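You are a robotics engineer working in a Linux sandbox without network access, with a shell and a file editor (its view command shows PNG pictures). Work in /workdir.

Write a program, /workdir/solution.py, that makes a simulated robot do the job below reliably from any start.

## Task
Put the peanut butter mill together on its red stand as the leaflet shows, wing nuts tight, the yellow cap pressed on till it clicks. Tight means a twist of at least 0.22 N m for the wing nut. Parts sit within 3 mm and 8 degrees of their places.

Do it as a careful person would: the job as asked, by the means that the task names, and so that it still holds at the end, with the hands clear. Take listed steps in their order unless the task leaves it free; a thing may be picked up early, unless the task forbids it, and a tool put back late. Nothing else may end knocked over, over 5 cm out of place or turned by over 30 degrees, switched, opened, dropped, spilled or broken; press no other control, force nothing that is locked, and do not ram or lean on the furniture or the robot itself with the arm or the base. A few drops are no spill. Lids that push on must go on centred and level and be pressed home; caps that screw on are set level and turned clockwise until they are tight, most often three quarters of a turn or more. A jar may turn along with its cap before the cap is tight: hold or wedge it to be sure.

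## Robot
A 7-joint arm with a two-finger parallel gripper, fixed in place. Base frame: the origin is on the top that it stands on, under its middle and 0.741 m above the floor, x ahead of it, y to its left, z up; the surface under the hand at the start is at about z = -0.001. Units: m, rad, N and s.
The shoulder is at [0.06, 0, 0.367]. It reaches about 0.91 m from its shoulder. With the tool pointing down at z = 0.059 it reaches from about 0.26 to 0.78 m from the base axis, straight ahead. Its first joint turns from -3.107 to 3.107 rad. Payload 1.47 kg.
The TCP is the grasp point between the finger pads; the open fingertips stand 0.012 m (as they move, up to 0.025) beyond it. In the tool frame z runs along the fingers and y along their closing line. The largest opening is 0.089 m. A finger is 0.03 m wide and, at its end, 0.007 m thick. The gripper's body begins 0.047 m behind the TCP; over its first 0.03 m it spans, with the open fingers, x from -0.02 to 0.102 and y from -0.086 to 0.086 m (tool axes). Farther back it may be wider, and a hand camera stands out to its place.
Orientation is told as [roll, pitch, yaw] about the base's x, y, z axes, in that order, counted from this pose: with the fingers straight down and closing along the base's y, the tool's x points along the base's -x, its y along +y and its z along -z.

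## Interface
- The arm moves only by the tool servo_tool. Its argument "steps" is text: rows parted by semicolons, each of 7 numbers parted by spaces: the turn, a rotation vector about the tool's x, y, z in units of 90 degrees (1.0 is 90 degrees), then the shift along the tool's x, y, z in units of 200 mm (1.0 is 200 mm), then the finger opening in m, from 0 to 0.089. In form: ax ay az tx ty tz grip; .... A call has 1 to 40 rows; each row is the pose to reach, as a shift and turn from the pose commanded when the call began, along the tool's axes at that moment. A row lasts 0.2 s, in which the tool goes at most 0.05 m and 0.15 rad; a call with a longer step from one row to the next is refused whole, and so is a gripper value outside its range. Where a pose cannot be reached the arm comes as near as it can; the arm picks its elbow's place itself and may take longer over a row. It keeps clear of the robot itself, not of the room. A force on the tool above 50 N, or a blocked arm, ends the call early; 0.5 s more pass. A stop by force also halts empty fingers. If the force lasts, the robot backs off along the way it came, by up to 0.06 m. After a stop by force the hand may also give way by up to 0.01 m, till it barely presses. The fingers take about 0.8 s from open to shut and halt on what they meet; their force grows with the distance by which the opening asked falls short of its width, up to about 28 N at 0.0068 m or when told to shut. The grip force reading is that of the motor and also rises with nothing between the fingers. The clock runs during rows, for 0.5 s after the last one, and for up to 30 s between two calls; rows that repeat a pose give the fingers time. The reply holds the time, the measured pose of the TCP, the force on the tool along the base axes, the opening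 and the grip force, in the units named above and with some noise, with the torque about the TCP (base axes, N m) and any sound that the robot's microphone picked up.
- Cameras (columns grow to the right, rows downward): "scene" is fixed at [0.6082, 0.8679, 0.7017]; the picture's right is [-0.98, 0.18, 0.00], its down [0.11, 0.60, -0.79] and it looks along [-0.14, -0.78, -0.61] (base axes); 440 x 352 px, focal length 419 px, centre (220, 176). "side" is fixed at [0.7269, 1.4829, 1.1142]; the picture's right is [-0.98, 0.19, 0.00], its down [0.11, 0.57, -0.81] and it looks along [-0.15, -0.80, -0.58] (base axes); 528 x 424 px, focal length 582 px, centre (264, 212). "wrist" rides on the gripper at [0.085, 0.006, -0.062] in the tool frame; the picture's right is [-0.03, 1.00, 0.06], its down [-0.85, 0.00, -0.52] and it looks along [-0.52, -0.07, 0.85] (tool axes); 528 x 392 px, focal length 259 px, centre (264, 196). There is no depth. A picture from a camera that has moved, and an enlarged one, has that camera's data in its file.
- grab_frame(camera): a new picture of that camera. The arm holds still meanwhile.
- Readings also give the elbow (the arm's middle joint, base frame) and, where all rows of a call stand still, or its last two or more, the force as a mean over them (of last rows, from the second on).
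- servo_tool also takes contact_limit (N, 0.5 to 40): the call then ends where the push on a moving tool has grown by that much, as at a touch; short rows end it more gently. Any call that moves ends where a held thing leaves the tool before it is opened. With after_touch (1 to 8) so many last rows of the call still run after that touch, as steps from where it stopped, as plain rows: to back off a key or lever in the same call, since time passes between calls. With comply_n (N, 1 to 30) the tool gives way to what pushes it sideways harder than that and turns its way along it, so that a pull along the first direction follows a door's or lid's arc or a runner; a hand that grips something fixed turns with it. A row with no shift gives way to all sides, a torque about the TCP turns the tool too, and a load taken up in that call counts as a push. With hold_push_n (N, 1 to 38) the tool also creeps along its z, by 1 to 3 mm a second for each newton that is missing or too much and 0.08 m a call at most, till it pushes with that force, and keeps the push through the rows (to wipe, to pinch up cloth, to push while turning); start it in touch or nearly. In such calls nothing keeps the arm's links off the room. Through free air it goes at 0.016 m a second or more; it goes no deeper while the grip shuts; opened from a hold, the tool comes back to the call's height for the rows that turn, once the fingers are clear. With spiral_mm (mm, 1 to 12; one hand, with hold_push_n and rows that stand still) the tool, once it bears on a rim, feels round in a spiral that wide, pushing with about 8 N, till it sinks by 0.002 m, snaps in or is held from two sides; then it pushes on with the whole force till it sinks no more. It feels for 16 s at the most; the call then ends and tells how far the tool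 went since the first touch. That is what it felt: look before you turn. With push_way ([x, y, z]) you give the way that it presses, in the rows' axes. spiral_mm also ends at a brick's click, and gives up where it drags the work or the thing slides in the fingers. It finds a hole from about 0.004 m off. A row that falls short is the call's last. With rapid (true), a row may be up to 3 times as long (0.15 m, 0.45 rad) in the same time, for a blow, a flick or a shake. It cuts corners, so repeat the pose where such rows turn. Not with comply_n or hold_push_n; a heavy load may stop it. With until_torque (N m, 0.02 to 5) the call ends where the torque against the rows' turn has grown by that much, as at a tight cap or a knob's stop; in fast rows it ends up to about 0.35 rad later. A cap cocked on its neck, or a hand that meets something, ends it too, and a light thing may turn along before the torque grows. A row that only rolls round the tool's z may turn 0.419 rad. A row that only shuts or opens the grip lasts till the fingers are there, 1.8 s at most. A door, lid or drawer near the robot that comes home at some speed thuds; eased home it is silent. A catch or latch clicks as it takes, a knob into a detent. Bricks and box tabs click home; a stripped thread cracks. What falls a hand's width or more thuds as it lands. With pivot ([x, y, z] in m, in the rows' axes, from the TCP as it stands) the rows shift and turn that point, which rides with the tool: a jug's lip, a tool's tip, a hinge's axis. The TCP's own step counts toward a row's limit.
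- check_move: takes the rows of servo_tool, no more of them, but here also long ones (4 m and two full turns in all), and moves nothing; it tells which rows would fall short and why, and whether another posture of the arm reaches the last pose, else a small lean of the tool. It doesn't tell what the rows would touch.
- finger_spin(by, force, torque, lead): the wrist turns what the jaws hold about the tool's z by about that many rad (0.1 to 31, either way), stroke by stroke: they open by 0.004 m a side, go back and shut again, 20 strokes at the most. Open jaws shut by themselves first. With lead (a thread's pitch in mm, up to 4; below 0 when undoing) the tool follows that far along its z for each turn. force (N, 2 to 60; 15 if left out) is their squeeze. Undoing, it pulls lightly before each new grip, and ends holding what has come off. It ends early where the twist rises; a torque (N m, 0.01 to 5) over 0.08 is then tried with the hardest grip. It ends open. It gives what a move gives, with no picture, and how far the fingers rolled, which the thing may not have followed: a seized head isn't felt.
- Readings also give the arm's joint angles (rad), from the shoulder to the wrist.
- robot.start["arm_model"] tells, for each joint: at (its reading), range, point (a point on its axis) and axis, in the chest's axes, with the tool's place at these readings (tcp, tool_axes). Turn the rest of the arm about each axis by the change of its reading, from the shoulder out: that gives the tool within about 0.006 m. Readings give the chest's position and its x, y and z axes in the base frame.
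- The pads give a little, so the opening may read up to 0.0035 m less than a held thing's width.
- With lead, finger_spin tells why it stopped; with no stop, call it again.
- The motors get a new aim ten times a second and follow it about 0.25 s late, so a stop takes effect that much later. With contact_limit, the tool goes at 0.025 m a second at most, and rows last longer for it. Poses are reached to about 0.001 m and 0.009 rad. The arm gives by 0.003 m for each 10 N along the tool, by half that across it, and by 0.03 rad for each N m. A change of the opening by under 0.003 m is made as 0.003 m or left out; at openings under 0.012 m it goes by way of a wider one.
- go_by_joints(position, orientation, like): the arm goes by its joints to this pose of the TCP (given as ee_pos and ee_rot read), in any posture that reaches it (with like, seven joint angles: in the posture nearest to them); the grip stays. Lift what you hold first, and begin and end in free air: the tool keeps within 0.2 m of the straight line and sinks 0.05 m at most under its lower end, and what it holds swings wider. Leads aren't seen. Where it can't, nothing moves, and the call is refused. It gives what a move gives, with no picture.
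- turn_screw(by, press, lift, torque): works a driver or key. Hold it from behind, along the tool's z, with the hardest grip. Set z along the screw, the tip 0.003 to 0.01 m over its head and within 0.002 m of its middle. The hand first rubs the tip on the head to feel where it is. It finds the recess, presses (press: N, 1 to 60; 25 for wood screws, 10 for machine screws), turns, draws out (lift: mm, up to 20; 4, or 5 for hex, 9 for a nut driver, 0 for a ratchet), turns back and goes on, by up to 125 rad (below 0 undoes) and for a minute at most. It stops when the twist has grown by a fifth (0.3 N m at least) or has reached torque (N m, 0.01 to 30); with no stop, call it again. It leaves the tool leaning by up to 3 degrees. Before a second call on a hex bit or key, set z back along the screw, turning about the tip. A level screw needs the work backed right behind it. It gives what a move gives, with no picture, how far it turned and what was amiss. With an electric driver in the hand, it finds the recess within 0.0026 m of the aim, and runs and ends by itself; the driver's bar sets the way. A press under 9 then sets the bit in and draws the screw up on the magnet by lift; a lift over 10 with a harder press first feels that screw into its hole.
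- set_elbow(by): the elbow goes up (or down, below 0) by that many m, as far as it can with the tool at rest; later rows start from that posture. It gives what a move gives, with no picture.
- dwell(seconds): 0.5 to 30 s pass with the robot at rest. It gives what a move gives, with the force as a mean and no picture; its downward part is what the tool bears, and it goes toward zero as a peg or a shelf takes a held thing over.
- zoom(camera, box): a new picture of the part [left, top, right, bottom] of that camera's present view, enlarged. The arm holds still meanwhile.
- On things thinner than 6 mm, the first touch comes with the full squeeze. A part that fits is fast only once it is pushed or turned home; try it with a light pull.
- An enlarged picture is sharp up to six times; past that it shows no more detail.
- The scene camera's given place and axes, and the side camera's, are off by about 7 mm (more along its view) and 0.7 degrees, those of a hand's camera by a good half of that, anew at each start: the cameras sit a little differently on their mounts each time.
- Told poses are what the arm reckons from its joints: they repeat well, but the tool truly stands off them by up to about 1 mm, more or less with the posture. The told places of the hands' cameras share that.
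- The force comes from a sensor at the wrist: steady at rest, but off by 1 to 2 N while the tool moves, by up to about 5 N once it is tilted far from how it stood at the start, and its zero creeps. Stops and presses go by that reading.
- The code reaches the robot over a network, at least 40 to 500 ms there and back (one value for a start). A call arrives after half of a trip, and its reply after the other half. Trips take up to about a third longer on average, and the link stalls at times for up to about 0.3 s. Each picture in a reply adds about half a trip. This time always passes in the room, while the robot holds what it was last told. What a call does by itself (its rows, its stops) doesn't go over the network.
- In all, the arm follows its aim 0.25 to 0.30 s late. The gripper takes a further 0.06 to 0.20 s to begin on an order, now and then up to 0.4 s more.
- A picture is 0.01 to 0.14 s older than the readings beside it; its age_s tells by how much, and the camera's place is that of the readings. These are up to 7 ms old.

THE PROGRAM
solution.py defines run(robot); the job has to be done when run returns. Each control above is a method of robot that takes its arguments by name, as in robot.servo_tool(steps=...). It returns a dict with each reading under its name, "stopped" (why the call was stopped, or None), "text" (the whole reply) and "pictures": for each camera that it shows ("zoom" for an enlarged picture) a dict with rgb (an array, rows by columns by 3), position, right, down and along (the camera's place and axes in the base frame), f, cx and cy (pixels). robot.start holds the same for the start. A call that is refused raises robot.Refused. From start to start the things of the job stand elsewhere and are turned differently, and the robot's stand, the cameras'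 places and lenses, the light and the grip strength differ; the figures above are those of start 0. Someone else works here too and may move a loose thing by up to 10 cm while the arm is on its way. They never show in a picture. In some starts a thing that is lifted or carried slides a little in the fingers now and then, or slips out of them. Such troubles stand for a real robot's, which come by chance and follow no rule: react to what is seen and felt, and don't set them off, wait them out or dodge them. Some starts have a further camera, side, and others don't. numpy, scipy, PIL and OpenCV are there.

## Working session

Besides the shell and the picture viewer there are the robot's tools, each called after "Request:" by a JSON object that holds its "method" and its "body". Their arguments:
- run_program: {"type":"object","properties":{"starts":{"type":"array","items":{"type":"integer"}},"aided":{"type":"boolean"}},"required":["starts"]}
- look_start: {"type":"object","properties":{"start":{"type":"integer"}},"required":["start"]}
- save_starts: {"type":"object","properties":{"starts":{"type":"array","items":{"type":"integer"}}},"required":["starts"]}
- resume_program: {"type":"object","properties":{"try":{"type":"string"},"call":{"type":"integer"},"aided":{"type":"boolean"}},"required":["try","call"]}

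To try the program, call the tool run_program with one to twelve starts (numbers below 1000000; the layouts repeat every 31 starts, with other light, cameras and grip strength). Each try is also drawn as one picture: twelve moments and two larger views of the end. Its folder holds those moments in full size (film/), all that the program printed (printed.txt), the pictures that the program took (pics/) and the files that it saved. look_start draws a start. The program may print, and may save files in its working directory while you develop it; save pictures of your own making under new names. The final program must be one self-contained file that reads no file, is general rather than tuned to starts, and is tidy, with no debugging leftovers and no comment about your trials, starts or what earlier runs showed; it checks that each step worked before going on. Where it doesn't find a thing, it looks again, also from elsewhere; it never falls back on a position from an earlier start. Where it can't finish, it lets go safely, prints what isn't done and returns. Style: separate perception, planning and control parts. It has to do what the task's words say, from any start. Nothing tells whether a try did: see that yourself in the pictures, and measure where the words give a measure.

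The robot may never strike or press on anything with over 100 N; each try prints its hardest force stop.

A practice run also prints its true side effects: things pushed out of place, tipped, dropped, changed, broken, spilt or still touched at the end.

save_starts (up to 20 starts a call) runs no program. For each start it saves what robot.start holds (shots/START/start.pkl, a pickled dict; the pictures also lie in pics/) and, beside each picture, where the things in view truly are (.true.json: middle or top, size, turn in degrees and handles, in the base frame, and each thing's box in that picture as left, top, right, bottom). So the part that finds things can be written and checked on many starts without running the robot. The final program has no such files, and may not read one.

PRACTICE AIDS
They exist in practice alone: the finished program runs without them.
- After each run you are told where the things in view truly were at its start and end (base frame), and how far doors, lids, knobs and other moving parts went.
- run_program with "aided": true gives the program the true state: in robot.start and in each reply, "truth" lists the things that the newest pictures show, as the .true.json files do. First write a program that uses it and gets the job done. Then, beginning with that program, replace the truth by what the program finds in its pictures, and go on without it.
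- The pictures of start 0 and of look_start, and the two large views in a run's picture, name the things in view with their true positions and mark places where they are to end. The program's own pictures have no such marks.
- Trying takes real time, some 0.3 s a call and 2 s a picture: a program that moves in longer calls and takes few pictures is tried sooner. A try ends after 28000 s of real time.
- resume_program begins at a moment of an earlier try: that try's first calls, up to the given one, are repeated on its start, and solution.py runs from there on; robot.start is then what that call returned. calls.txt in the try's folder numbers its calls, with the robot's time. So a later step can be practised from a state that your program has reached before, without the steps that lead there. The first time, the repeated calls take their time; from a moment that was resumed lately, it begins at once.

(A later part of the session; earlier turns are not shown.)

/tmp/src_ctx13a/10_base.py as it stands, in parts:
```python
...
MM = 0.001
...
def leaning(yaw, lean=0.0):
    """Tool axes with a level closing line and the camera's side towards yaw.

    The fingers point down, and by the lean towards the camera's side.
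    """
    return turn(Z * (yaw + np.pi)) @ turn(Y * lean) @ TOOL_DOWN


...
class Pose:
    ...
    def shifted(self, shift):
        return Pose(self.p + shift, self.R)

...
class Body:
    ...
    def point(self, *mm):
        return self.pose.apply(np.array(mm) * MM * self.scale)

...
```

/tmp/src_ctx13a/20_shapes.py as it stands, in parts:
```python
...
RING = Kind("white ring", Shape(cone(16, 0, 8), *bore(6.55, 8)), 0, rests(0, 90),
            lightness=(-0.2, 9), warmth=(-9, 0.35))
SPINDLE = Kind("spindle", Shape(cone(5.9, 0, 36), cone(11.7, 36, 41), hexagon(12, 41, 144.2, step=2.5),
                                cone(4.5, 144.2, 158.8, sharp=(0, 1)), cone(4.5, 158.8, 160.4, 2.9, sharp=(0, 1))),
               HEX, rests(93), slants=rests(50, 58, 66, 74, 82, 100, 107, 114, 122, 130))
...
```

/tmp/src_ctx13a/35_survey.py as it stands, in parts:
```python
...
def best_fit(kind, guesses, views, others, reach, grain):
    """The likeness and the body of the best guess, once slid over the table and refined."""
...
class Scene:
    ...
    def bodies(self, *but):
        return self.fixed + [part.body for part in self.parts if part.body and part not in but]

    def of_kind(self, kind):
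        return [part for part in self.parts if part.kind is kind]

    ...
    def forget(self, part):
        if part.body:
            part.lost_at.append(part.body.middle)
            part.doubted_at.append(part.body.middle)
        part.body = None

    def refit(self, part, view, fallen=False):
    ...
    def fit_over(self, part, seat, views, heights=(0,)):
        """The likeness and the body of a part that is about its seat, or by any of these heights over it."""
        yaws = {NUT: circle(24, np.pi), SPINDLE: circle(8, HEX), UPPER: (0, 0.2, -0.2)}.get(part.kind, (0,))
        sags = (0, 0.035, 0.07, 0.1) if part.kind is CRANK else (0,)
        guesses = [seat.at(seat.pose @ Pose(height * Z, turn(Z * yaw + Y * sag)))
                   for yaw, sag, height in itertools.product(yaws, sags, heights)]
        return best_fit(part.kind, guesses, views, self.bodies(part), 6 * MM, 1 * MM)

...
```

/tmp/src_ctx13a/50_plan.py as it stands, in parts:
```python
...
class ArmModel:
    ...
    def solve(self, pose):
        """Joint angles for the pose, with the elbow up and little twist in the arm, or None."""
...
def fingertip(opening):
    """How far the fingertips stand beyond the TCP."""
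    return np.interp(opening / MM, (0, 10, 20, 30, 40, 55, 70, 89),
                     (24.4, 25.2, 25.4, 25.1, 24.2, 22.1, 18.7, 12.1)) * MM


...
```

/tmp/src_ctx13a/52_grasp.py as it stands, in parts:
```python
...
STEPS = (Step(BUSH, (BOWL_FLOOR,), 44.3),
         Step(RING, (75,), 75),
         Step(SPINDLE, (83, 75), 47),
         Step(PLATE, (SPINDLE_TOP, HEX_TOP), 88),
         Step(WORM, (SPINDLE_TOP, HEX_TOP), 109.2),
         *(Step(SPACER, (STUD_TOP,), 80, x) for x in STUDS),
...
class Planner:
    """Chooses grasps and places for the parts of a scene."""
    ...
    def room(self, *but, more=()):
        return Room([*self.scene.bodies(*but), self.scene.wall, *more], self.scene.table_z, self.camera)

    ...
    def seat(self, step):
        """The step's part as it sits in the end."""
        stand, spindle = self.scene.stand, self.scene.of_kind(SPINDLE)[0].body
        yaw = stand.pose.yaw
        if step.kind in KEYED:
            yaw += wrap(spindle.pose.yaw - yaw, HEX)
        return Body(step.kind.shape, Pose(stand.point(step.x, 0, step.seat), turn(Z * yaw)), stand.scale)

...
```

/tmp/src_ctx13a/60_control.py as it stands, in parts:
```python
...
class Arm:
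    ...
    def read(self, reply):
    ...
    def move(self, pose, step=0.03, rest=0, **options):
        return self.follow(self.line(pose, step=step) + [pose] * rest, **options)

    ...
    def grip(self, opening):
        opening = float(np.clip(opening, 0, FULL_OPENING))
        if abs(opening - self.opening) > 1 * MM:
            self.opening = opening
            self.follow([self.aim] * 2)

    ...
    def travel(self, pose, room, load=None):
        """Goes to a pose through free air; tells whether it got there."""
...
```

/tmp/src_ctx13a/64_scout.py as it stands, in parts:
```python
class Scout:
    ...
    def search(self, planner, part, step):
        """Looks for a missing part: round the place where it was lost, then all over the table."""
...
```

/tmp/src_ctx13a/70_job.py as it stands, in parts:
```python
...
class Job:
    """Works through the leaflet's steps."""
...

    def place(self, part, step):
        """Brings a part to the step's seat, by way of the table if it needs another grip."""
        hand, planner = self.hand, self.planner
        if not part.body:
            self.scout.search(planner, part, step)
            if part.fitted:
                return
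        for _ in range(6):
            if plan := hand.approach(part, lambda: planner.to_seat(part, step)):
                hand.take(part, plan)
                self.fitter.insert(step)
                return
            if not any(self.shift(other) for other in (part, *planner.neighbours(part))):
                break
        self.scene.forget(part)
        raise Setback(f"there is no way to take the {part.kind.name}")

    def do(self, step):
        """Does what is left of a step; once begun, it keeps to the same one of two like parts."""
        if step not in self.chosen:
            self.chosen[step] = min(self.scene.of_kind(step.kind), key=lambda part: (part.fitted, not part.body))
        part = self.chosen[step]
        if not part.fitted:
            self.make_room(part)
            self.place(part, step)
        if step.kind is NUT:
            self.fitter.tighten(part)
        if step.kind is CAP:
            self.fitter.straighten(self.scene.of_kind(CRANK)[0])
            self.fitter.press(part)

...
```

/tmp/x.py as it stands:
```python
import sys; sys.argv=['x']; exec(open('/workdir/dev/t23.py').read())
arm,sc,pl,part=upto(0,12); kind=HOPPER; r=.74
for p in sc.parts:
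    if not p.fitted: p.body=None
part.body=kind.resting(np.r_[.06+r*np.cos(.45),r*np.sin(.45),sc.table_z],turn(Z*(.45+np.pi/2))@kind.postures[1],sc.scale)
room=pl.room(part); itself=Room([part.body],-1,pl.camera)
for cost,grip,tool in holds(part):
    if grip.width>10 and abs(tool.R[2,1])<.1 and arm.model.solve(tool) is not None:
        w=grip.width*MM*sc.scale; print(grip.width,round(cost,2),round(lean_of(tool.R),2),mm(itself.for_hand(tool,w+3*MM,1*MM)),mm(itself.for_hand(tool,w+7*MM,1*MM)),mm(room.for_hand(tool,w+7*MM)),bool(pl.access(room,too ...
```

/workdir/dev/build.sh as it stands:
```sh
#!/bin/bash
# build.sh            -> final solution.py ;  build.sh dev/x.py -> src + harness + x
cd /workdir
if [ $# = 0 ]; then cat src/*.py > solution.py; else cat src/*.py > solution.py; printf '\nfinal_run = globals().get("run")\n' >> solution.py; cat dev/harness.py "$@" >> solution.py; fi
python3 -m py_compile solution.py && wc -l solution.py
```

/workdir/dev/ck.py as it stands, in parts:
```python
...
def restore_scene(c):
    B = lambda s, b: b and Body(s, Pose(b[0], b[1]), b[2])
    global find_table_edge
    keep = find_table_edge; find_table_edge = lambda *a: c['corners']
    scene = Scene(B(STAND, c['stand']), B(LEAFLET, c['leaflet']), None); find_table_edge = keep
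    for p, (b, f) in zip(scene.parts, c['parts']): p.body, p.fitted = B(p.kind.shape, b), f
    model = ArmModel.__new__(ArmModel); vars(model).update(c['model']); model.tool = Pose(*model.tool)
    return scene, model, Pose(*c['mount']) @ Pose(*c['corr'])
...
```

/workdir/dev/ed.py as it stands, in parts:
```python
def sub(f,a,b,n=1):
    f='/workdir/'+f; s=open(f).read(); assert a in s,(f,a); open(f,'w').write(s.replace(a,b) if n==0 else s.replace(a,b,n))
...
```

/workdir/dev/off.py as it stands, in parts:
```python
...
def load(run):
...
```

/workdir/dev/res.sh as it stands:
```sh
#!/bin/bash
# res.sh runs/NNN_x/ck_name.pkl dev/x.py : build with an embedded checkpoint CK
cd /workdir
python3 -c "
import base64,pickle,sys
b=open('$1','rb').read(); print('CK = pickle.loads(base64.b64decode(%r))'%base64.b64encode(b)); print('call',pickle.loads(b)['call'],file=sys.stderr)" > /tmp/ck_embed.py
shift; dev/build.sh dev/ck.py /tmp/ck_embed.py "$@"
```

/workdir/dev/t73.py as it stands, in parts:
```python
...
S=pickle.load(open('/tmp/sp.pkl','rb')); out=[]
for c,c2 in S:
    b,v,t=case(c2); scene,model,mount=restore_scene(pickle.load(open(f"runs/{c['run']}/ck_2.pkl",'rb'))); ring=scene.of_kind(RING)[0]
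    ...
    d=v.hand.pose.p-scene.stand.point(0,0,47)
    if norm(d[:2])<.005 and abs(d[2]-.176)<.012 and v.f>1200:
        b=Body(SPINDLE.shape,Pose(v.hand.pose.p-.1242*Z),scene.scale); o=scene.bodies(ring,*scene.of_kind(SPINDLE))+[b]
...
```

View /tmp/m496.png

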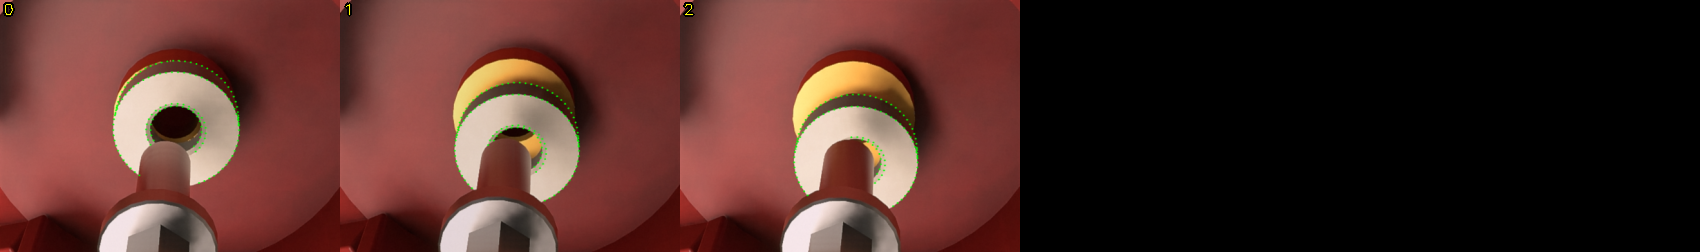

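```bash
cd /workdir; sed -e 's/^for c,c2 in S:/for c,c2 in S[:1]:/' -e 's/norm(d\[:2\])<.005 and abs(d\[2\]-.176)<.012 and v.f>1200/norm(d[:2])<.05 and abs(d[2]-.176)<.03 and v.f>1000 and int(f[-13:-10])<800/' dev/t73.py > /tmp/t73b.py; python3 /tmp/t73b.py; cat src/50_plan.py
```

```text
0.88 [-0.3 -0.5]
121_zoom.json 0.91 [0.91 0.84] [0.43 0.2 ] [ 0.2  0.5 73.5]
197_zoom.json 0.92 [0.92 0.77] [0.55 0.25] [ 6.   1.5 73.5]
271_zoom.json 0.9 [0.9  0.68] [0.63 0.23] [ 8.8  1.4 73.5]
394_zoom.json -0.16 [0.75 0.08] [0.77 0.52] [ 0.3  0.5 73.5]
515_zoom.json 0.0 [0. 0.] [0. 0.] [11.8 -1.9 73.5]
588_zoom.json 0.0 [0. 0.] [0. 0.] [11.2 -0.6 73.5]
690_zoom.json 0.0 [0. 0.] [0. 0.] [12.9 -1.2 73.5]
794_zoom.json 0.0 [0. 0.] [0. 0.] [14.  -2.9 73.5]
# =============================================================================
# Planning: the arm's reach, the hand's room, routes and grasps
# =============================================================================

class ArmModel:
    """Forward and inverse kinematics from the model that the robot tells."""

    def __init__(self, start):
        model = start["arm_model"]
        chest = Pose(np.array(start["chest position"]),
                     turn(turn_vector(np.array(start["chest axes"]).T)))
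        self.home = np.array(model["at"])
        self.low, self.high = np.array(model["range"]).T + [[0.06], [-0.06]]
        self.low[3] = 0.52
        self.low[6] += 0.12
        self.high[6] -= 0.12
        self.points = chest.apply(np.array(model["point"]))
        self.axes = unit(np.array(model["axis"]) @ chest.R.T)
        self.tool = chest @ Pose(np.array(model["tcp"]),
                                 turn(turn_vector(np.array(model["tool_axes"]).T)))
        self.shoulder = self.points[0]

    def forward(self, joints):
        """The tool's pose, and a point on each joint's axis and that axis."""
        link, points, axes = Pose(), [], []
        for point, axis, angle in zip(self.points, self.axes, joints - self.home):
            points.append(link.apply(point))
            axes.append(link.R @ axis)
            rotation = turn(axis * angle)
            link = link @ Pose(point - rotation @ point, rotation)
        return link @ self.tool, np.array(points), np.array(axes)

    def bearing(self, point):
        return heading(point - self.shoulder)

    def span(self, point):
        return norm((point - self.shoulder)[..., :2])

    def awkwardness(self, joints):
        """Grows from 0 to 1 as a joint nears its limit or the wrist straightens, and on as that bends up."""
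        slack = min((joints - self.low).min(), (self.high - joints).min(), joints[5])
        return np.clip(1 - slack / 0.3, 0, 1.5)

    def solve(self, pose):
        """Joint angles for the pose, with the elbow up and little twist in the arm, or None."""
        wrist = pose.p - 0.25 * pose.R[:, 2]
        if norm(wrist - self.shoulder) > 0.725:
            return None
        bearing = self.bearing(wrist)
        roll = wrap(bearing - heading(pose.R[:, 1]) - np.pi / 2)
        wrist_down = self.settle(pose, [bearing, 0.2, 0, 1.8, 0, 0.9, roll], afresh=True)
        if wrist_down is not None and abs(wrist_down[4]) < 2:
            return wrist_down
        wrist_up = self.settle(pose, [bearing, 0.7, 0, 2.4, 0, -1.2, roll], afresh=True)
        return wrist_up if wrist_up is not None and abs(wrist_up[4]) < 1.1 else wrist_down

    def settle(self, pose, seed, afresh=False):
        """Joint angles for the pose that are near the seed, or None."""
        joints = np.array(seed, float)
        twist = np.array([0, 0, 1.0, 0, 0.6, 0, 0])
        for round_ in range(40):
            tool, points, axes = self.forward(joints)
            error = np.r_[pose.p - tool.p, 0.3 * cv2.Rodrigues(pose.R @ tool.R.T)[0].ravel()]
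            if round_ > 8 * afresh and np.abs(error).max() < 1e-4:
                break
            rates = np.vstack([np.cross(axes, tool.p - points).T, 0.3 * axes.T])
            ease = -0.7 * twist * joints * (round_ < 8)
            step = ease + rates.T @ np.linalg.solve(rates @ rates.T + 1e-5 * np.eye(6), error - rates @ ease)
            joints += step / max(1.0, np.abs(step).max() / 0.4)
        else:
            return None
        if afresh:
            joints[6] = wrap(joints[6])
        return joints if self.allows(joints, points) else None

    def allows(self, joints, points):
        from_post = norm((np.linspace(points[1], points[3], 9) - CAMERA_POST)[:, :2]).min()
        return ((joints > self.low) & (joints < self.high)).all() and from_post > 0.11


PAD_HALF = 16 * MM
FULL_OPENING = 89 * MM


def fingertip(opening):
    """How far the fingertips stand beyond the TCP."""
    return np.interp(opening / MM, (0, 10, 20, 30, 40, 55, 70, 89),
                     (24.4, 25.2, 25.4, 25.1, 24.2, 22.1, 18.7, 12.1)) * MM


@lru_cache(maxsize=None)
def finger_boxes(opening_mm):
    """The fingers and their links as boxes in the tool frame (mm)."""
    y, tip = opening_mm / 2, fingertip(opening_mm * MM) / MM
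    one = [(-16, 16, y, y + 7.5, tip - 41, tip), (-9, 9, y + 7, y + 15, tip - 45, tip - 8),
           (-14.5, 14.5, min(y + 4, 22), y + 19, -50, tip - 40), (-7, 7, y + 17, y + 35, -70, tip - 46),
           (-7, 7, y + 30, min(y + 52, 87), -95, tip - 58)]
    return np.array(one + [(x0, x1, -y1, -y0, z0, z1) for x0, x1, y0, y1, z0, z1 in one])


@lru_cache(maxsize=None)
def finger_shape(opening_mm):
    return Shape(*(box(*b, step=20) for b in finger_boxes(opening_mm)), box(-26, 26, -53, 53, -90, -47, step=20))


class Room:
    """Tells how much room the hand, the arm and a held thing have among some bodies."""

    def __init__(self, bodies, table_z, camera):
        self.points = np.vstack([b.skin for b in bodies])
        self.tree = cKDTree(self.points)
        self.table_z = table_z
        x, y, z = camera.apply(-16 * MM * Z) / MM
        self.bulk = np.array([(-26, 26, -53, 53, -85, -47), (-37, 37, -53, 53, -150, -85),
                              (-58, -33, -18, 18, -121, -82), (30, x, y - 12, y + 12, -130, z - 5),
                              (x - 19, x + 19, y - 17, y + 17, z - 19, z + 19), (-44, 44, -58, 58, -300, -150)])

    def hand_boxes(self, opening):
        """The middles and half sizes of the hand's boxes, and how much bigger each one counts."""
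        fingers = finger_boxes(round(opening / MM))
        boxes = np.vstack([fingers, self.bulk]) * MM
        spare = np.r_[np.zeros(len(fingers)), np.full(len(self.bulk), 3 * MM)]
        return (boxes[:, ::2] + boxes[:, 1::2]) / 2, (boxes[:, 1::2] - boxes[:, ::2]) / 2, spare

    def over_table(self, tool, opening):
        """How high each of the hand's boxes is over the table."""
        middles, halves, spare = self.hand_boxes(opening)
        return tool.apply(middles)[:, 2] - halves @ np.abs(tool.R[2]) - spare - self.table_z

    def for_hand(self, tool, opening, enough=0.03):
        """The least gap round the hand; the fingers may come as near to the table as they like."""
        heights = self.over_table(tool, opening)
        if heights.min() < 0:
            return heights.min()
        middles, halves, spare = self.hand_boxes(opening)
        centres, gap = tool.apply(middles), min(enough, heights[spare > 0].min())
        nearest = self.tree.query(centres, distance_upper_bound=0.25)[0] - norm(halves) - spare
        for k in np.argsort(nearest):
            if nearest[k] > gap or gap < 0:
                break
            near = self.tree.query_ball_point(centres[k], norm(halves[k]) + gap + spare[k] + 1e-6)
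            out = np.abs(tool.local(self.points[near]) - middles[k]) - halves[k]
            gap = min(gap, (norm(np.maximum(out, 0)) + np.minimum(out.max(1), 0)).min() - spare[k])
        return gap

    def for_points(self, points, enough=0.03):
        return min(enough, self.tree.query(points, distance_upper_bound=enough)[0].min())

    def for_arm(self, joint_points, enough=0.03):
        thickness = 0.075
        return self.for_points(np.linspace(joint_points[3], joint_points[5], 8), enough + thickness) - thickness


def even_legs(model, a, b, tipping, depth=4):
    """Postures from a on to b between which the tool does not dip, nor tip by more than that; or None."""
    first, last = model.forward(a)[0], model.forward(b)[0]

    def evened(share):
        tool = model.forward(a + share * (b - a))[0]
        up = unit(first.R[2] + share * (last.R[2] - first.R[2]))
        height = max(tool.p[2], first.p[2] + share * (last.p[2] - first.p[2]))
        pose = Pose(np.r_[tool.p[:2], height], between(tool.R @ up, Z) @ tool.R)
        return pose, max(np.divide(tool.apart(pose), (0.04, tipping)))

    if max(evened(share)[1] for share in (0.25, 0.5, 0.75)) < 1:
        return [b]
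    halfway = model.settle(evened(0.5)[0], (a + b) / 2) if depth else None
    before = halfway is not None and even_legs(model, a, halfway, tipping, depth - 1)
    after = before and even_legs(model, halfway, b, tipping, depth - 1)
    return before + after if after else None


def plan_route(model, room, start, goal, opening, load, strays):
    """Postures that lead from start to goal in straight joint moves through free air, or None.

    The load is a held body, placed in the tool frame; it is kept as steady as the way allows.
    Besides the usual detours, so many stray ones are drawn at random near either end.
    """
    def gap(joints):
        tool, points, _ = model.forward(joints)
        gaps = [room.for_hand(tool, opening), room.for_arm(points),
                tool.apply(fingertip(opening) * Z)[2] - room.table_z]
        if load is not None:
            skin = tool.apply(load.skin[::5])
            gaps += [room.for_points(skin), skin[:, 2].min() - room.table_z]
        return min(gaps)

    def detours(joints):
        tool = model.forward(joints)[0]
        inner = model.shoulder + 0.42 * towards(model.bearing(tool.p))
        places = [np.r_[(tool.p + inner)[:2] / 2, 0.33], np.r_[inner[:2], 0.47], tool.p + 0.1 * Z, tool.p + 0.22 * Z,
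                  *(tool.p + 0.06 * Z + 0.06 * towards(circle(6)))]
        poses = [Pose(place, tool.R) for place in places]
        poses += [tool.shifted(np.random.normal(0.04 * Z, 0.05)).turned(Z * np.random.normal(0, 0.4))
                  for _ in range(strays)]
        options = [model.settle(pose, joints) for pose in poses]
        options.append(model.solve(Pose(places[1], leaning(model.bearing(tool.p), 0.4))))
        return [option for option in options if option is not None and gap(option) > 0.01]

    def length(a, b):
        return np.abs(b - a) @ [0.6, 0.6, 0.4, 0.5, 0.25, 0.3, 0.15]

    @lru_cache(maxsize=None)
    def free_legs(a, b, tipping, margin):
        legs = even_legs(model, nodes[a], nodes[b], tipping) or ([nodes[b]] if tipping > 1 else [])
        postures = [p + share * (q - p) for p, q in zip([nodes[a], *legs], legs)
                    for share in spaced(length(p, q), 0.035, 2)]
        for k in np.argsort(np.arange(len(postures)) % 4):
            need = min(margin, 0.7 * gaps[a] + 0.002 * k, 0.7 * gaps[b] + 0.002 * (len(postures) - 1 - k))
            if gap(postures[k]) < need:
                return []
        return legs

    nodes = np.array([start, goal, *detours(start), *detours(goal)])
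    gaps = [gap(node) for node in nodes]
    for tipping, margin in ((0.12, 0.025), (0.12, 0.012), (0.3, 0.012), (3, 0.006)):
        costs = 0.2 + length(nodes[:, None], nodes)
        while (onward := dijkstra(costs, indices=1, return_predecessors=True)[1])[0] >= 0:
            node, route = 0, []
            while node != 1 and (legs := free_legs(node, onward[node], tipping if load else 3, margin)):
                node, route = onward[node], route + legs
            if node == 1:
                return route
            costs[node, onward[node]] = costs[onward[node], node] = np.inf
    return None
```

View /tmp/m496.png

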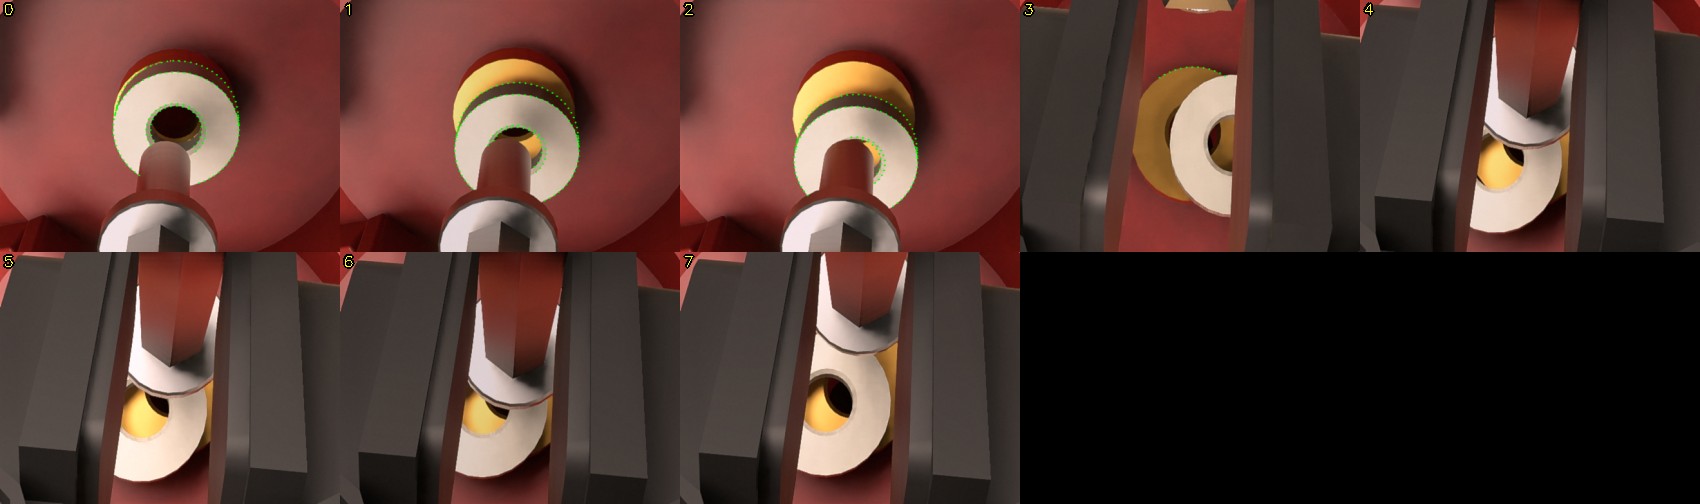

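```bash
cd /workdir; diff -r /tmp/src_ctx13a src; grep -n "Setback" runs/060_start492/printed.txt runs/059_start492/printed.txt 2>/dev/null | head -20; cat > dev/t74.py <<'EOF'
exec(open('/workdir/dev/off.py').read()); exec(open('dev/ck.py').read())
c=pickle.load(open('/tmp/ck496.pkl','rb')); scene,model,mount=restore_scene(c)
print(model.low,model.high,model.points, model.tool.p)
for low in (0.52,0.4,0.3,0.15):
    model.low[3]=low; s=''
    for lean in (0,.4,.67,.8,.95,1.1,1.25,1.4):
        best=max([r for r in np.arange(.6,1,.005) if model.solve(Pose(model.shoulder*[1,1,0]+r*X+.015*Z-.02*leaning(0,lean)[:,2],leaning(0,lean))) is not None],default=0)
        s+=' %.2f:%.3f'%(lean,best)
    print(low,s)
EOF
python3 dev/t74.py; grep -rn "low\[3\]" dev/*.py | head
```

```text
diff -r /tmp/src_ctx13a/37_inhand.py src/37_inhand.py
22a23,32
> def at_likeliest_depth(fit, body, view, axes, pads):
>     """Moves a fit along the line of sight, since a picture hardly tells how far off the slender spindle is.
> 
>     It is likelier to have slid down from where the body is than to have risen or gone across the pads.
>     """
>     shifts = np.outer(np.linspace(-0.012, 0.012, 97), unit(fit.point(0, 0, 20) - view.pose.p))
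>     across, _, up = ((fit.pose.apply(body.pose.local(pads)) - pads + shifts) @ axes / MM).T
>     return fit.at(fit.pose.shifted(shifts[np.argmin(across ** 2 + np.where(up > 0, up ** 2, -0.5 * up))]))
> 
> 
53a64,65
>     if body.shape is SPINDLE.shape and body.pose.tilt < 0.5:
>         fit = at_likeliest_depth(fit, body, view, axes, pads)
runs/060_start492/printed.txt:1:Setback: the toothed plate is not between the fingers.
runs/060_start492/printed.txt:2:Setback: the toothed plate is not where it was.
runs/060_start492/printed.txt:3:Setback: there is no way to take the toothed plate.
runs/060_start492/printed.txt:4:Setback: there is no way to take the toothed plate.
runs/060_start492/printed.txt:5:Setback: there is no way to take the toothed plate.
runs/060_start492/printed.txt:6:Setback: there is no way to take the toothed plate.
runs/060_start492/printed.txt:7:Setback: there is no way to take the toothed plate.
runs/060_start492/printed.txt:8:Setback: there is no way to take the toothed plate.
runs/060_start492/printed.txt:9:Setback: there is no way to take the toothed plate.
runs/060_start492/printed.txt:10:Setback: there is no way to take the toothed plate.
runs/060_start492/printed.txt:11:Setback: there is no way to take the toothed plate.
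runs/060_start492/printed.txt:12:Setback: there is no way to take the toothed plate.
runs/060_start492/printed.txt:13:Setback: there is no way to take the toothed plate.
runs/060_start492/printed.txt:14:Setback: there is no way to take the toothed plate.
runs/060_start492/printed.txt:15:Setback: there is no way to take the toothed plate.
[-2.99 -1.96 -2.99  0.52 -2.99 -1.6  -2.87] [2.99 2.   2.99 3.1  2.99 3.05 2.87] [[ 0.06 -0.    0.37]
 [ 0.06 -0.    0.37]
 [-0.01  0.07  0.64]
 [ 0.03  0.05  0.66]
 [ 0.34 -0.12  0.65]
 [ 0.34 -0.12  0.65]
 [ 0.41 -0.15  0.55]] [ 0.41 -0.15  0.4 ]
0.52  0.00:0.715 0.40:0.805 0.67:0.840 0.80:0.850 0.95:0.850 1.10:0.845 1.25:0.825 1.40:0.795
0.4  0.00:0.715 0.40:0.805 0.67:0.845 0.80:0.850 0.95:0.855 1.10:0.845 1.25:0.825 1.40:0.800
0.3  0.00:0.715 0.40:0.805 0.67:0.845 0.80:0.850 0.95:0.855 1.10:0.845 1.25:0.825 1.40:0.800
0.15  0.00:0.715 0.40:0.805 0.67:0.845 0.80:0.850 0.95:0.855 1.10:0.845 1.25:0.825 1.40:0.800
dev/t74.py:5:    model.low[3]=low; s=''
```

```bash
cd /workdir; python3 - <<'EOF'
exec(open('dev/ed.py').read())
sub('src/35_survey.py',"""            part.doubted_at.append(part.body.middle)
        part.body = None
""","""            part.doubted_at.append(part.body.middle)
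        part.body, part.fitted = None, False
""")
sub('src/35_survey.py',"        return best_fit(part.kind, guesses, views, self.bodies(part), 6 * MM, 1 * MM)",
"        return best_fit(part.kind, guesses, views, self.bodies(part), (16 if part.kind is RING else 6) * MM, 1 * MM)")
sub('src/70_job.py','''    def place(self, part, step):
        """Brings a part to the step's seat, by way of the table if it needs another grip."""
        hand, planner = self.hand, self.planner
        if not part.body:
            self.scout.search(planner, part, step)
            if part.fitted:
                return
''','''    def mind_ring(self):
        """Looks anew for the ring, which a failed try with the spindle may have pushed aside, and sets it right."""
        step = next(step for step in STEPS if step.kind is RING)
        if self.chosen[step].fitted:
            self.scene.forget(self.chosen[step])
        self.do(step)

    def place(self, part, step, is_retry):
        """Brings a part to the step's seat, by way of the table if it needs another grip."""
        hand, planner = self.hand, self.planner
        if not part.body:
            self.scout.search(planner, part, step)
            if part.fitted:
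                return
        if is_retry and step.kind is SPINDLE:
            self.mind_ring()
''')
sub('src/70_job.py','''        if step not in self.chosen:
''','''        is_retry = step in self.chosen
        if not is_retry:
''')
sub('src/70_job.py',"            self.place(part, step)\n","            self.place(part, step, is_retry)\n")
EOF
sed -n 140,185p runs/060_start496/calls.txt | tr '\n' ';'; cat dev/harness.py | head -60
```

```text
140 207.9 s zoom;141 210.2 s servo_tool;142 212.3 s servo_tool;143 213.4 s servo_tool;144 214.5 s servo_tool;145 216.4 s servo_tool;146 217.5 s servo_tool;147 218.6 s servo_tool;148 220.8 s servo_tool;149 222.4 s servo_tool;150 223.7 s go_by_joints;151 226.0 s go_by_joints;152 228.5 s servo_tool;153 228.6 s zoom;154 230.5 s servo_tool;155 239.2 s servo_tool;156 241.6 s servo_tool;157 243.0 s servo_tool;158 244.7 s servo_tool;159 246.4 s go_by_joints;160 246.5 s zoom;161 248.0 s go_by_joints;162 248.1 s zoom;163 249.6 s servo_tool;164 252.9 s servo_tool;165 254.3 s servo_tool;166 256.8 s servo_tool;167 258.1 s go_by_joints;168 260.2 s go_by_joints;169 262.7 s servo_tool;170 262.8 s zoom;171 264.1 s zoom;172 265.6 s servo_tool;173 267.9 s servo_tool;174 269.0 s servo_tool;175 269.1 s zoom;176 271.4 s servo_tool;177 273.4 s servo_tool;178 274.5 s servo_tool;179 275.6 s servo_tool;180 277.5 s servo_tool;181 278.6 s servo_tool;182 279.6 s servo_tool;183 281.5 s servo_tool;184 282.6 s servo_tool;185 283.6 s servo_tool;# ---------------------------------------------------------------- dev harness
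import pickle, time, traceback, sys, os
np.set_printoptions(precision=2, suppress=True, linewidth=220)
OUT = None
def P(*a):
    print(*a, file=OUT, flush=True)
def mm(v): return np.round(np.asarray(v) * 1000, 1)
class Recorder:
    def __init__(s, robot):
        global OUT
        OUT = open('out.txt', 'w')
        s.robot = robot; s.start = robot.start; s.Refused = robot.Refused; s.n = 0
        s.file = open('rec.pkl', 'wb'); s.keep('start', {}, robot.start); s.truth = robot.start.get('truth'); s.t0 = time.time(); s.time = 0
    def keep(s, name, kw, r):
        if isinstance(r, dict):
            r = dict(r); r['pictures'] = {k: {**p, 'rgb': cv2.imencode('.png', p['rgb'])[1]} for k, p in (r.get('pictures') or {}).items()}
        pickle.dump((name, kw, r), s.file); s.file.flush()
    def __getattr__(s, name):
        def call(**kw):
            s.n += 1
            try: r = getattr(s.robot, name)(**kw)
            except s.Refused as e:
                s.n -= 1; P(f'  REFUSED', name, str(e)[:200]); raise
            s.keep(name, kw, r); s.last = r
            if r.get('truth') is not None: s.truth = r['truth']
            opts = {k: v for k, v in kw.items() if k not in ('steps', 'position', 'orientation', 'like', 'box', 'camera')}
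            if 'ee_pos' in r and name not in ('zoom', 'grab_frame'):
                s.time = r['time_s']
                extra = [l for l in r['text'].splitlines() if l.strip() and not l.startswith(('time_s', 'ee_', 'ft_', 'moment', 'grip_w', 'grasp_f', 'joint a', 'elbow', 'chest', 'mean force', 'truth', 'joints allow', 'stops so far'))]
                P(f'  [{s.n}] {name[:5]} t{r["time_s"]:.0f}', opts or '', mm(r['ee_pos']), 'F', np.round(r['ft_force'], 1), 'M', np.round(r['moment'], 2), 'w', mm(r['grip_width']), r['grasp_force'], ' | '.join(extra)[:420])
            else: P(f'  [{s.n}] {name}', r['text'][:200].replace('\n', ' ') if name == 'check_move' else '')
            return r
        return call
def run(robot):
    r = Recorder(robot)
    try: main(r)
    except Exception: P(traceback.format_exc()); print(traceback.format_exc()[-600:])
    print('calls', r.n, 'real', round(time.time() - r.t0), 'cpu', round(time.process_time()), 'sim', r.time)
```

```bash
cd /workdir; cat > /tmp/fix496.py <<'EOF'
_restore = restore
def restore(robot, c):
    c['call'] = 158
    scene, arm, eye = _restore(robot, c); arm.aim = arm.tool; arm.opening = arm.width
    pl = Planner(arm.model, scene, eye.mount)
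    for s in STEPS[:2]: p = scene.of_kind(s.kind)[0]; p.body = pl.seat(s); p.fitted = True
    return scene, arm, eye
_do = Job.do
def do_(s, step):
    s.chosen.setdefault(STEPS[2], s.scene.of_kind(SPINDLE)[0])
    if STEPS.index(step) < 4: _do(s, step)
Job.do = do_
ATTEMPTS = 4
EOF
dev/res.sh /tmp/ck496.pkl /tmp/fix496.py dev/e13.py
```

```text
2729 solution.pycall 57
```

Request:
{"method": "resume_program", "body": {"try": "060_start496", "call": 158, "aided": true}}

```text
start 496: the program ran to its end; ended at 383 s after 106 calls; force stops 0; side effects: none; picture: runs/062_start496/film.png
truly, at the start (base frame, m): brass bush middle [0.414, 0.214, 0.015], turned -131.0 degrees; white thrust ring middle [0.542, -0.11, 0.003], turned -157.0 degrees; mill spindle middle [0.582, 0.249, 0.083], turned -179.0 degrees; toothed grinding plate middle [0.684, 0.03, 0.01], turned -133.0 degrees; feed worm middle [0.719, -0.057, 0.032], turned 64.0 degrees; red upper plate middle [0.346, -0.1, 0.012], turned -142.0 degrees; black spacer middle [0.376, 0.066, 0.008], turned -21.0 degrees; blue spring middle [0.209, 0.132, 0.007], turned -70.0 degrees; black spacer middle [0.293, 0.222, 0.008], turned 24.0 degrees; blue spring middle [0.248, -0.05, 0.007], turned -171.0 degrees; steel hopper middle [0.842, 0.166, 0.028], turned -73.0 degrees; mill crank middle [0.448, -0.192, 0.029], turned -68.0 degrees; wing nut middle [0.526, 0.332, 0.008], turned -48.0 degrees; wing nut middle [0.152, -0.044, 0.008], turned -130.0 degrees; yellow end cap middle [0.501, 0.406, 0.007], turned -36.0 degrees; leaflet middle [0.673, -0.272, 0.13], turned -141.0 degrees
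truly, at the end (base frame, m): brass bush middle [0.489, 0.037, 0.058], turned -152.0 degrees; white thrust ring middle [0.489, 0.037, 0.077], turned -167.0 degrees; mill spindle middle [0.489, 0.038, 0.124], turned 160.0 degrees; toothed grinding plate middle [0.49, 0.038, 0.096], turned -139.0 degrees; feed worm middle [0.719, -0.057, 0.032], turned 64.0 degrees; red upper plate middle [0.346, -0.1, 0.012], turned -142.0 degrees; black spacer middle [0.376, 0.066, 0.008], turned -21.0 degrees; blue spring middle [0.209, 0.132, 0.007], turned -70.0 degrees; black spacer middle [0.293, 0.222, 0.008], turned 24.0 degrees; blue spring middle [0.248, -0.05, 0.007], turned -171.0 degrees; steel hopper middle [0.842, 0.166, 0.028], turned -73.0 degrees; mill crank middle [0.448, -0.192, 0.029], turned -68.0 degrees; wing nut middle [0.526, 0.332, 0.008], turned -48.0 degrees; wing nut middle [0.152, -0.044, 0.008], turned -130.0 degrees; yellow end cap middle [0.501, 0.406, 0.007], turned -36.0 degrees
[264] The mill is put together.
[264] calls 264 real 124 cpu 14 sim 383.2
```

```bash
cd /workdir; grep -v "^  \[" runs/062_start496/out.txt | cut -c1-200
cat > /tmp/fix496b.py <<'EOF'
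_restore = restore
def restore(robot, c):
    c['call'] = 158
    scene, arm, eye = _restore(robot, c); arm.aim = arm.tool; arm.opening = arm.width
    pl = Planner(arm.model, scene, eye.mount)
    for s in STEPS[:2]: p = scene.of_kind(s.kind)[0]; p.body = pl.seat(s); p.fitted = True
    arm.grip(0); top = scene.stand.point(0, 0, 78) + fingertip(0) * Z
    a = Pose(top - 0.04 * Y, leaning(0))
    arm.travel(a.shifted(0.12 * Z), pl.room()); arm.move(a, contact_limit=5); arm.move(a.shifted(0.044 * Y), 0.004, contact_limit=5); arm.move(arm.aim.shifted(0.12 * Z))
    return scene, arm, eye
_do = Job.do
def do_(s, step):
    s.chosen.setdefault(STEPS[2], s.scene.of_kind(SPINDLE)[0])
    if STEPS.index(step) < 3: _do(s, step)
Job.do = do_
ATTEMPTS = 4
EOF
dev/res.sh /tmp/ck496.pkl /tmp/fix496b.py dev/e13.py
```

```text
scale 0.9798913384231314 stand [490.2  38.2  -1. ] -140.3496150765447
===== 0 brass bush call 158
===== 1 white ring call 159
===== 2 spindle call 160
===== 1 white ring call 161
SEARCH
found [484.5  35.3  76.4] 0.0 d[-0.5 -0.3  0.6] yaw -167.0 tilt 0
refit True [-0.1  0.2  0. ] [ 0.  0. -0.] [0.95 1.  ] d[-0.4 -0.4  0.6] yaw -167.0 tilt 0
take [l0.00 y4 c0.0 > l0.00 y4 c0.2 =0.5] w32
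inhand True [-0.2 -0.2  0. ] [-0.  0. -0.] [0.92 0.95] d[-0.5 -0.8  0.9] yaw -167.0 tilt 0
host [ 0.3  0.3 -0. ] [0.66 0.04]
gap -0.1 [0.2 0.2] d[-1.2 -1.   0.7] yaw -167.0 tilt 0
seated True [-0.6 -0.1  0. ] [0. 0. 0.] [0.93 1.  ] d[-0.3 -1.2  0.6] yaw -167.0 tilt 0
refit True [ 0.2 -1.   0. ] [0.  0.  4.4] [0.88 0.93] d[ 0.1 -0.   0.5] yaw -175.0 tilt 0
refit True [-0.1  0.4  0. ] [0.  0.  1.2] [0.86 0.92] d[ 0.2 -0.4  0.5] yaw -175.0 tilt 0
take [l0.00 y10 c0.0 > l0.00 y4 c0.0 =0.0] w12
inhand True [ 0.2 -0.1  0.2] [ 0.   0.  -0.1] [0.7  0.77] d[ 0.  -1.1 -0.3] yaw 159.0 tilt 0
host [ 0.5  0.2 -0. ] [0.53 0.06]
gap 0.2 [0.4 0.3] d[-0.2 -0.1  0.2] yaw 160.0 tilt 0
seated True [-0.4  0.   0. ] [ 0.  0. 61.] [0.82 0.93] d[-1.2 -1.2  0.4] yaw 160.0 tilt 0
===== 3 toothed plate call 230
refit True [ 0.  -0.4  0. ] [ 0.   0.  -6.2] [0.87 0.83] d[-1.  -1.   0.6] yaw -133.0 tilt 0
refit True [-0.  -0.1  0. ] [0.  0.  0.1] [0.87 0.83] d[-0.9 -0.9  0.6] yaw -133.0 tilt 0
take [l0.67 y59 c0.0 > l0.67 y50 c0.5 =1.6] w28
inhand True [ 0.  -0.4  0. ] [ 0. -0.  0.] [0.83 0.82] d[-0.4 -1.6  0.2] yaw -139.0 tilt 0
host [-0.6 -0.3  0. ] [0.82 0.13]
gap -0.1 [ 0.2 -0.2] d[-0.1 -0.7  0.5] yaw -139.0 tilt 0
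seated True [-0.4  0.8  0. ] [ 0.  0. -0.] [0.91 0.89] d[-0.2 -0.2  0.4] yaw -139.0 tilt 0
===== 4 feed worm call 251
===== 5 black spacer call 252
===== 6 black spacer call 253
===== 7 upper plate call 254
===== 8 blue spring call 255
===== 9 blue spring call 256
===== 10 wing nut call 257
===== 11 wing nut call 258
===== 12 hopper call 259
===== 13 crank call 260
===== 14 yellow cap call 261
PRINT The mill is put together.
PRINT calls 264 real 124 cpu 14 sim 383.2
2732 solution.pycall 57
```

Request:
{"method": "resume_program", "body": {"try": "060_start496", "call": 158, "aided": true}}

```text
start 496: the program ran to its end; ended at 360 s after 91 calls; force stops 0; side effects: none; picture: runs/063_start496/film.png
truly, at the start (base frame, m): brass bush middle [0.414, 0.214, 0.015], turned -131.0 degrees; white thrust ring middle [0.542, -0.11, 0.003], turned -157.0 degrees; mill spindle middle [0.582, 0.249, 0.083], turned -179.0 degrees; toothed grinding plate middle [0.684, 0.03, 0.01], turned -133.0 degrees; feed worm middle [0.719, -0.057, 0.032], turned 64.0 degrees; red upper plate middle [0.346, -0.1, 0.012], turned -142.0 degrees; black spacer middle [0.376, 0.066, 0.008], turned -21.0 degrees; blue spring middle [0.209, 0.132, 0.007], turned -70.0 degrees; black spacer middle [0.293, 0.222, 0.008], turned 24.0 degrees; blue spring middle [0.248, -0.05, 0.007], turned -171.0 degrees; steel hopper middle [0.842, 0.166, 0.028], turned -73.0 degrees; mill crank middle [0.448, -0.192, 0.029], turned -68.0 degrees; wing nut middle [0.526, 0.332, 0.008], turned -48.0 degrees; wing nut middle [0.152, -0.044, 0.008], turned -130.0 degrees; yellow end cap middle [0.501, 0.406, 0.007], turned -36.0 degrees; leaflet middle [0.673, -0.272, 0.13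], turned -141.0 degrees
truly, at the end (base frame, m): brass bush middle [0.49, 0.037, 0.058], turned -152.0 degrees; white thrust ring middle [0.49, 0.037, 0.077], turned -167.0 degrees; mill spindle middle [0.49, 0.037, 0.124], turned 160.0 degrees; toothed grinding plate middle [0.684, 0.03, 0.01], turned -133.0 degrees; feed worm middle [0.719, -0.057, 0.032], turned 64.0 degrees; red upper plate middle [0.346, -0.1, 0.012], turned -142.0 degrees; black spacer middle [0.376, 0.066, 0.008], turned -21.0 degrees; blue spring middle [0.209, 0.132, 0.007], turned -70.0 degrees; black spacer middle [0.293, 0.222, 0.008], turned 24.0 degrees; blue spring middle [0.248, -0.05, 0.007], turned -171.0 degrees; steel hopper middle [0.842, 0.166, 0.028], turned -73.0 degrees; mill crank middle [0.448, -0.192, 0.029], turned -68.0 degrees; wing nut middle [0.526, 0.332, 0.008], turned -48.0 degrees; wing nut middle [0.152, -0.044, 0.008], turned -130.0 degrees; yellow end cap middle [0.501, 0.406, 0.007], turned -36.0 degrees; spindle block middle [0.582, 0.249, 0.019], turned -122.0 degrees
[249] The mill is put together.
[249] calls 249 real 74 cpu 8 sim 359.9
```

```bash
cd /workdir; grep -v "^  \[" runs/063_start496/out.txt | cut -c1-200 | head -22; awk 'length>120' src/*.py; dev/build.sh; md5sum solution.py; python3 -m pyflakes solution.py 2>/dev/null; python3 -c "import ast;ast.parse(open('solution.py').read())"; rm -rf /tmp/src_ctx13b; cp -r src /tmp/src_ctx13b; sed -n 1,30p solution.py; df -h /workdir | tail -1
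```

```text
scale 0.9798913384231314 stand [490.2  38.2  -1. ] -140.3496150765447
===== 0 brass bush call 163
===== 1 white ring call 164
===== 2 spindle call 165
===== 1 white ring call 166
SEARCH
found [485.5  35.   76.4] 0.0 d[-0.5 -1.   0.6] yaw -167.0 tilt 0
refit True [-0.6 -0.1  0. ] [ 0.  0. -0.] [0.94 1.  ] d[ 0.1 -1.   0.6] yaw -167.0 tilt 0
take [l0.00 y4 c0.0 > l0.00 y4 c0.2 =0.5] w32
inhand True [-0.4 -0.2  0. ] [0. 0. 0.] [0.93 0.95] d[-0.5 -1.2 -0.1] yaw -167.0 tilt 0
host [ 0.4  0.4 -0. ] [0.71 0.04]
gap 0.1 [ 0.2 -0.2] d[-1.1 -0.6  0.5] yaw -167.0 tilt 0
seated True [-0.2 -0.6  0. ] [0. 0. 0.] [0.95 1.  ] d[-0.3 -1.2  0.6] yaw -167.0 tilt 0
refit True [ 0.2 -0.8  0. ] [0.  0.  4.7] [0.89 0.93] d[ 0.2 -0.3  0.5] yaw -175.0 tilt 0
refit True [0.1 0.3 0. ] [0.  0.  0.8] [0.89 0.92] d[ 0.1 -0.5  0.5] yaw -175.0 tilt 0
take [l0.00 y10 c0.0 > l0.00 y4 c0.0 =0.0] w12
inhand True [0.1 0.1 0. ] [ 0.  -0.  -1.2] [0.71 0.76] d[-0.3 -0.9  0.5] yaw 160.0 tilt 0
host [-0.   0.2 -0. ] [0.48 0.05]
gap -0.2 [ 1.  -0.4] d[-1.  -1.   0.5] yaw 160.0 tilt 0
seated True [ 0.2 -0.1  0. ] [ 0.   0.  61.7] [0.8  0.93] d[-0.2 -1.2  0.4] yaw 160.0 tilt 0
===== 3 toothed plate call 235
===== 4 feed worm call 236
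2568 solution.py
a5ae74ab57279928b122c96f1d9af0e8  solution.py
"""Assembles the peanut butter mill on its red stand.

Parts of this file, in order: geometry, the shapes of the things, perception,
planning, control, and the job itself.
"""
import itertools
import re
from dataclasses import dataclass, field, replace
from functools import cached_property, lru_cache, partial

import cv2
import numpy as np
from scipy.ndimage import distance_transform_edt
from scipy.optimize import least_squares
from scipy.sparse.csgraph import dijkstra
from scipy.spatial import cKDTree
from scipy.spatial.transform import Rotation

MM = 0.001
X, Y, Z = np.eye(3)
TOOL_DOWN = np.diag([-1.0, 1.0, -1.0])


# =============================================================================
# Geometry
# =============================================================================

def turn(vector):
    """The rotation matrix of a rotation vector."""
    return cv2.Rodrigues(np.asarray(vector, float))[0]
/dev/vda        252G   15G   67G  19% /
```

```bash
cd /workdir; python3 - <<'EOF'
s=open('/tmp/fix496b.py').read(); a=s.index("    arm.grip(0); top"); b=s.index("    return scene")
open('/tmp/fix496b.py','w').write(s[:a]+'''    arm.grip(.046); a = Pose(np.array([.4845, .0353, .0745]) + fingertip(.03) * Z, leaning(0))
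    arm.travel(a.shifted(0.12 * Z), pl.room()); arm.move(a, contact_limit=5); arm.grip(0); arm.move(a.shifted(.003 * Z)); arm.move(a.shifted(np.array([-.024, -.012, .003])), .004, contact_limit=5); arm.grip(.04); arm.move(arm.aim.shifted(0.12 * Z))
'''+s[b:])
EOF
dev/res.sh /tmp/ck496.pkl /tmp/fix496b.py dev/e13.py
```

```text
2731 solution.pycall 57
```

Request:
{"method": "resume_program", "body": {"try": "060_start496", "call": 158, "aided": true}}

```text
start 496: the program ran to its end; ended at 398 s after 145 calls; force stops 0; side effects: none; picture: runs/064_start496/film.png
truly, at the start (base frame, m): brass bush middle [0.414, 0.214, 0.015], turned -131.0 degrees; white thrust ring middle [0.542, -0.11, 0.003], turned -157.0 degrees; mill spindle middle [0.582, 0.249, 0.083], turned -179.0 degrees; toothed grinding plate middle [0.684, 0.03, 0.01], turned -133.0 degrees; feed worm middle [0.719, -0.057, 0.032], turned 64.0 degrees; red upper plate middle [0.346, -0.1, 0.012], turned -142.0 degrees; black spacer middle [0.376, 0.066, 0.008], turned -21.0 degrees; blue spring middle [0.209, 0.132, 0.007], turned -70.0 degrees; black spacer middle [0.293, 0.222, 0.008], turned 24.0 degrees; blue spring middle [0.248, -0.05, 0.007], turned -171.0 degrees; steel hopper middle [0.842, 0.166, 0.028], turned -73.0 degrees; mill crank middle [0.448, -0.192, 0.029], turned -68.0 degrees; wing nut middle [0.526, 0.332, 0.008], turned -48.0 degrees; wing nut middle [0.152, -0.044, 0.008], turned -130.0 degrees; yellow end cap middle [0.501, 0.406, 0.007], turned -36.0 degrees; leaflet middle [0.673, -0.272, 0.13], turned -141.0 degrees
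truly, at the end (base frame, m): brass bush middle [0.49, 0.037, 0.058], turned -152.0 degrees; white thrust ring middle [0.464, 0.026, 0.073], turned -164.0 degrees; mill spindle middle [0.583, 0.25, 0.083], turned -175.0 degrees; toothed grinding plate middle [0.684, 0.03, 0.01], turned -133.0 degrees; feed worm middle [0.719, -0.057, 0.032], turned 64.0 degrees; red upper plate middle [0.346, -0.1, 0.012], turned -142.0 degrees; black spacer middle [0.376, 0.066, 0.008], turned -21.0 degrees; blue spring middle [0.209, 0.132, 0.007], turned -70.0 degrees; black spacer middle [0.293, 0.222, 0.008], turned 24.0 degrees; blue spring middle [0.248, -0.05, 0.007], turned -171.0 degrees; steel hopper middle [0.842, 0.166, 0.028], turned -73.0 degrees; mill crank middle [0.448, -0.192, 0.029], turned -68.0 degrees; wing nut middle [0.526, 0.332, 0.008], turned -48.0 degrees; wing nut middle [0.152, -0.044, 0.008], turned -130.0 degrees; yellow end cap middle [0.501, 0.406, 0.007], turned -36.0 degrees
[203] Setback: there is no way to take the white ring.
[236] Setback: there is no way to take the white ring.
[269] Setback: there is no way to take the white ring.
[302] Setback: there is no way to take the white ring.
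[303] Not done: spindle, toothed plate, feed worm, black spacer, black spacer, upper plate, blue spring, blue spring, wing nut, wing nut, hopper, crank, yellow cap
[303] calls 303 real 136 cpu 52 sim 397.8
```

```bash
cd /workdir; grep -v "^  \[" runs/064_start496/out.txt | cut -c1-200 | head -30; dev/build.sh; md5sum solution.py
```

```text
scale 0.9798913384231314 stand [490.2  38.2  -1. ] -140.3496150765447
===== 0 brass bush call 166
===== 1 white ring call 167
===== 2 spindle call 168
===== 1 white ring call 169
SEARCH
found [463.6  27.2  67.6] 0.0 d[ 0.4 -1.2  5.4] yaw -164.0 tilt 18
PRINT Setback: there is no way to take the white ring.
===== 2 spindle call 203
===== 1 white ring call 203
SEARCH
found [463.6  26.9  67.6] 0.0 d[ 0.4 -0.9  5.4] yaw -164.0 tilt 18
PRINT Setback: there is no way to take the white ring.
===== 2 spindle call 236
===== 1 white ring call 236
SEARCH
found [463.5  27.   67.6] 0.0 d[ 0.5 -1.   5.4] yaw -164.0 tilt 18
PRINT Setback: there is no way to take the white ring.
===== 2 spindle call 269
===== 1 white ring call 269
SEARCH
found [463.9  26.9  67.6] 0.0 d[ 0.1 -0.9  5.4] yaw -164.0 tilt 18
PRINT Setback: there is no way to take the white ring.
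PRINT Not done: spindle, toothed plate, feed worm, black spacer, black spacer, upper plate, blue spring, blue spring, wing nut, wing nut, hopper, crank, yellow cap
PRINT calls 303 real 136 cpu 52 sim 397.8
2568 solution.py
a5ae74ab57279928b122c96f1d9af0e8  solution.py
```

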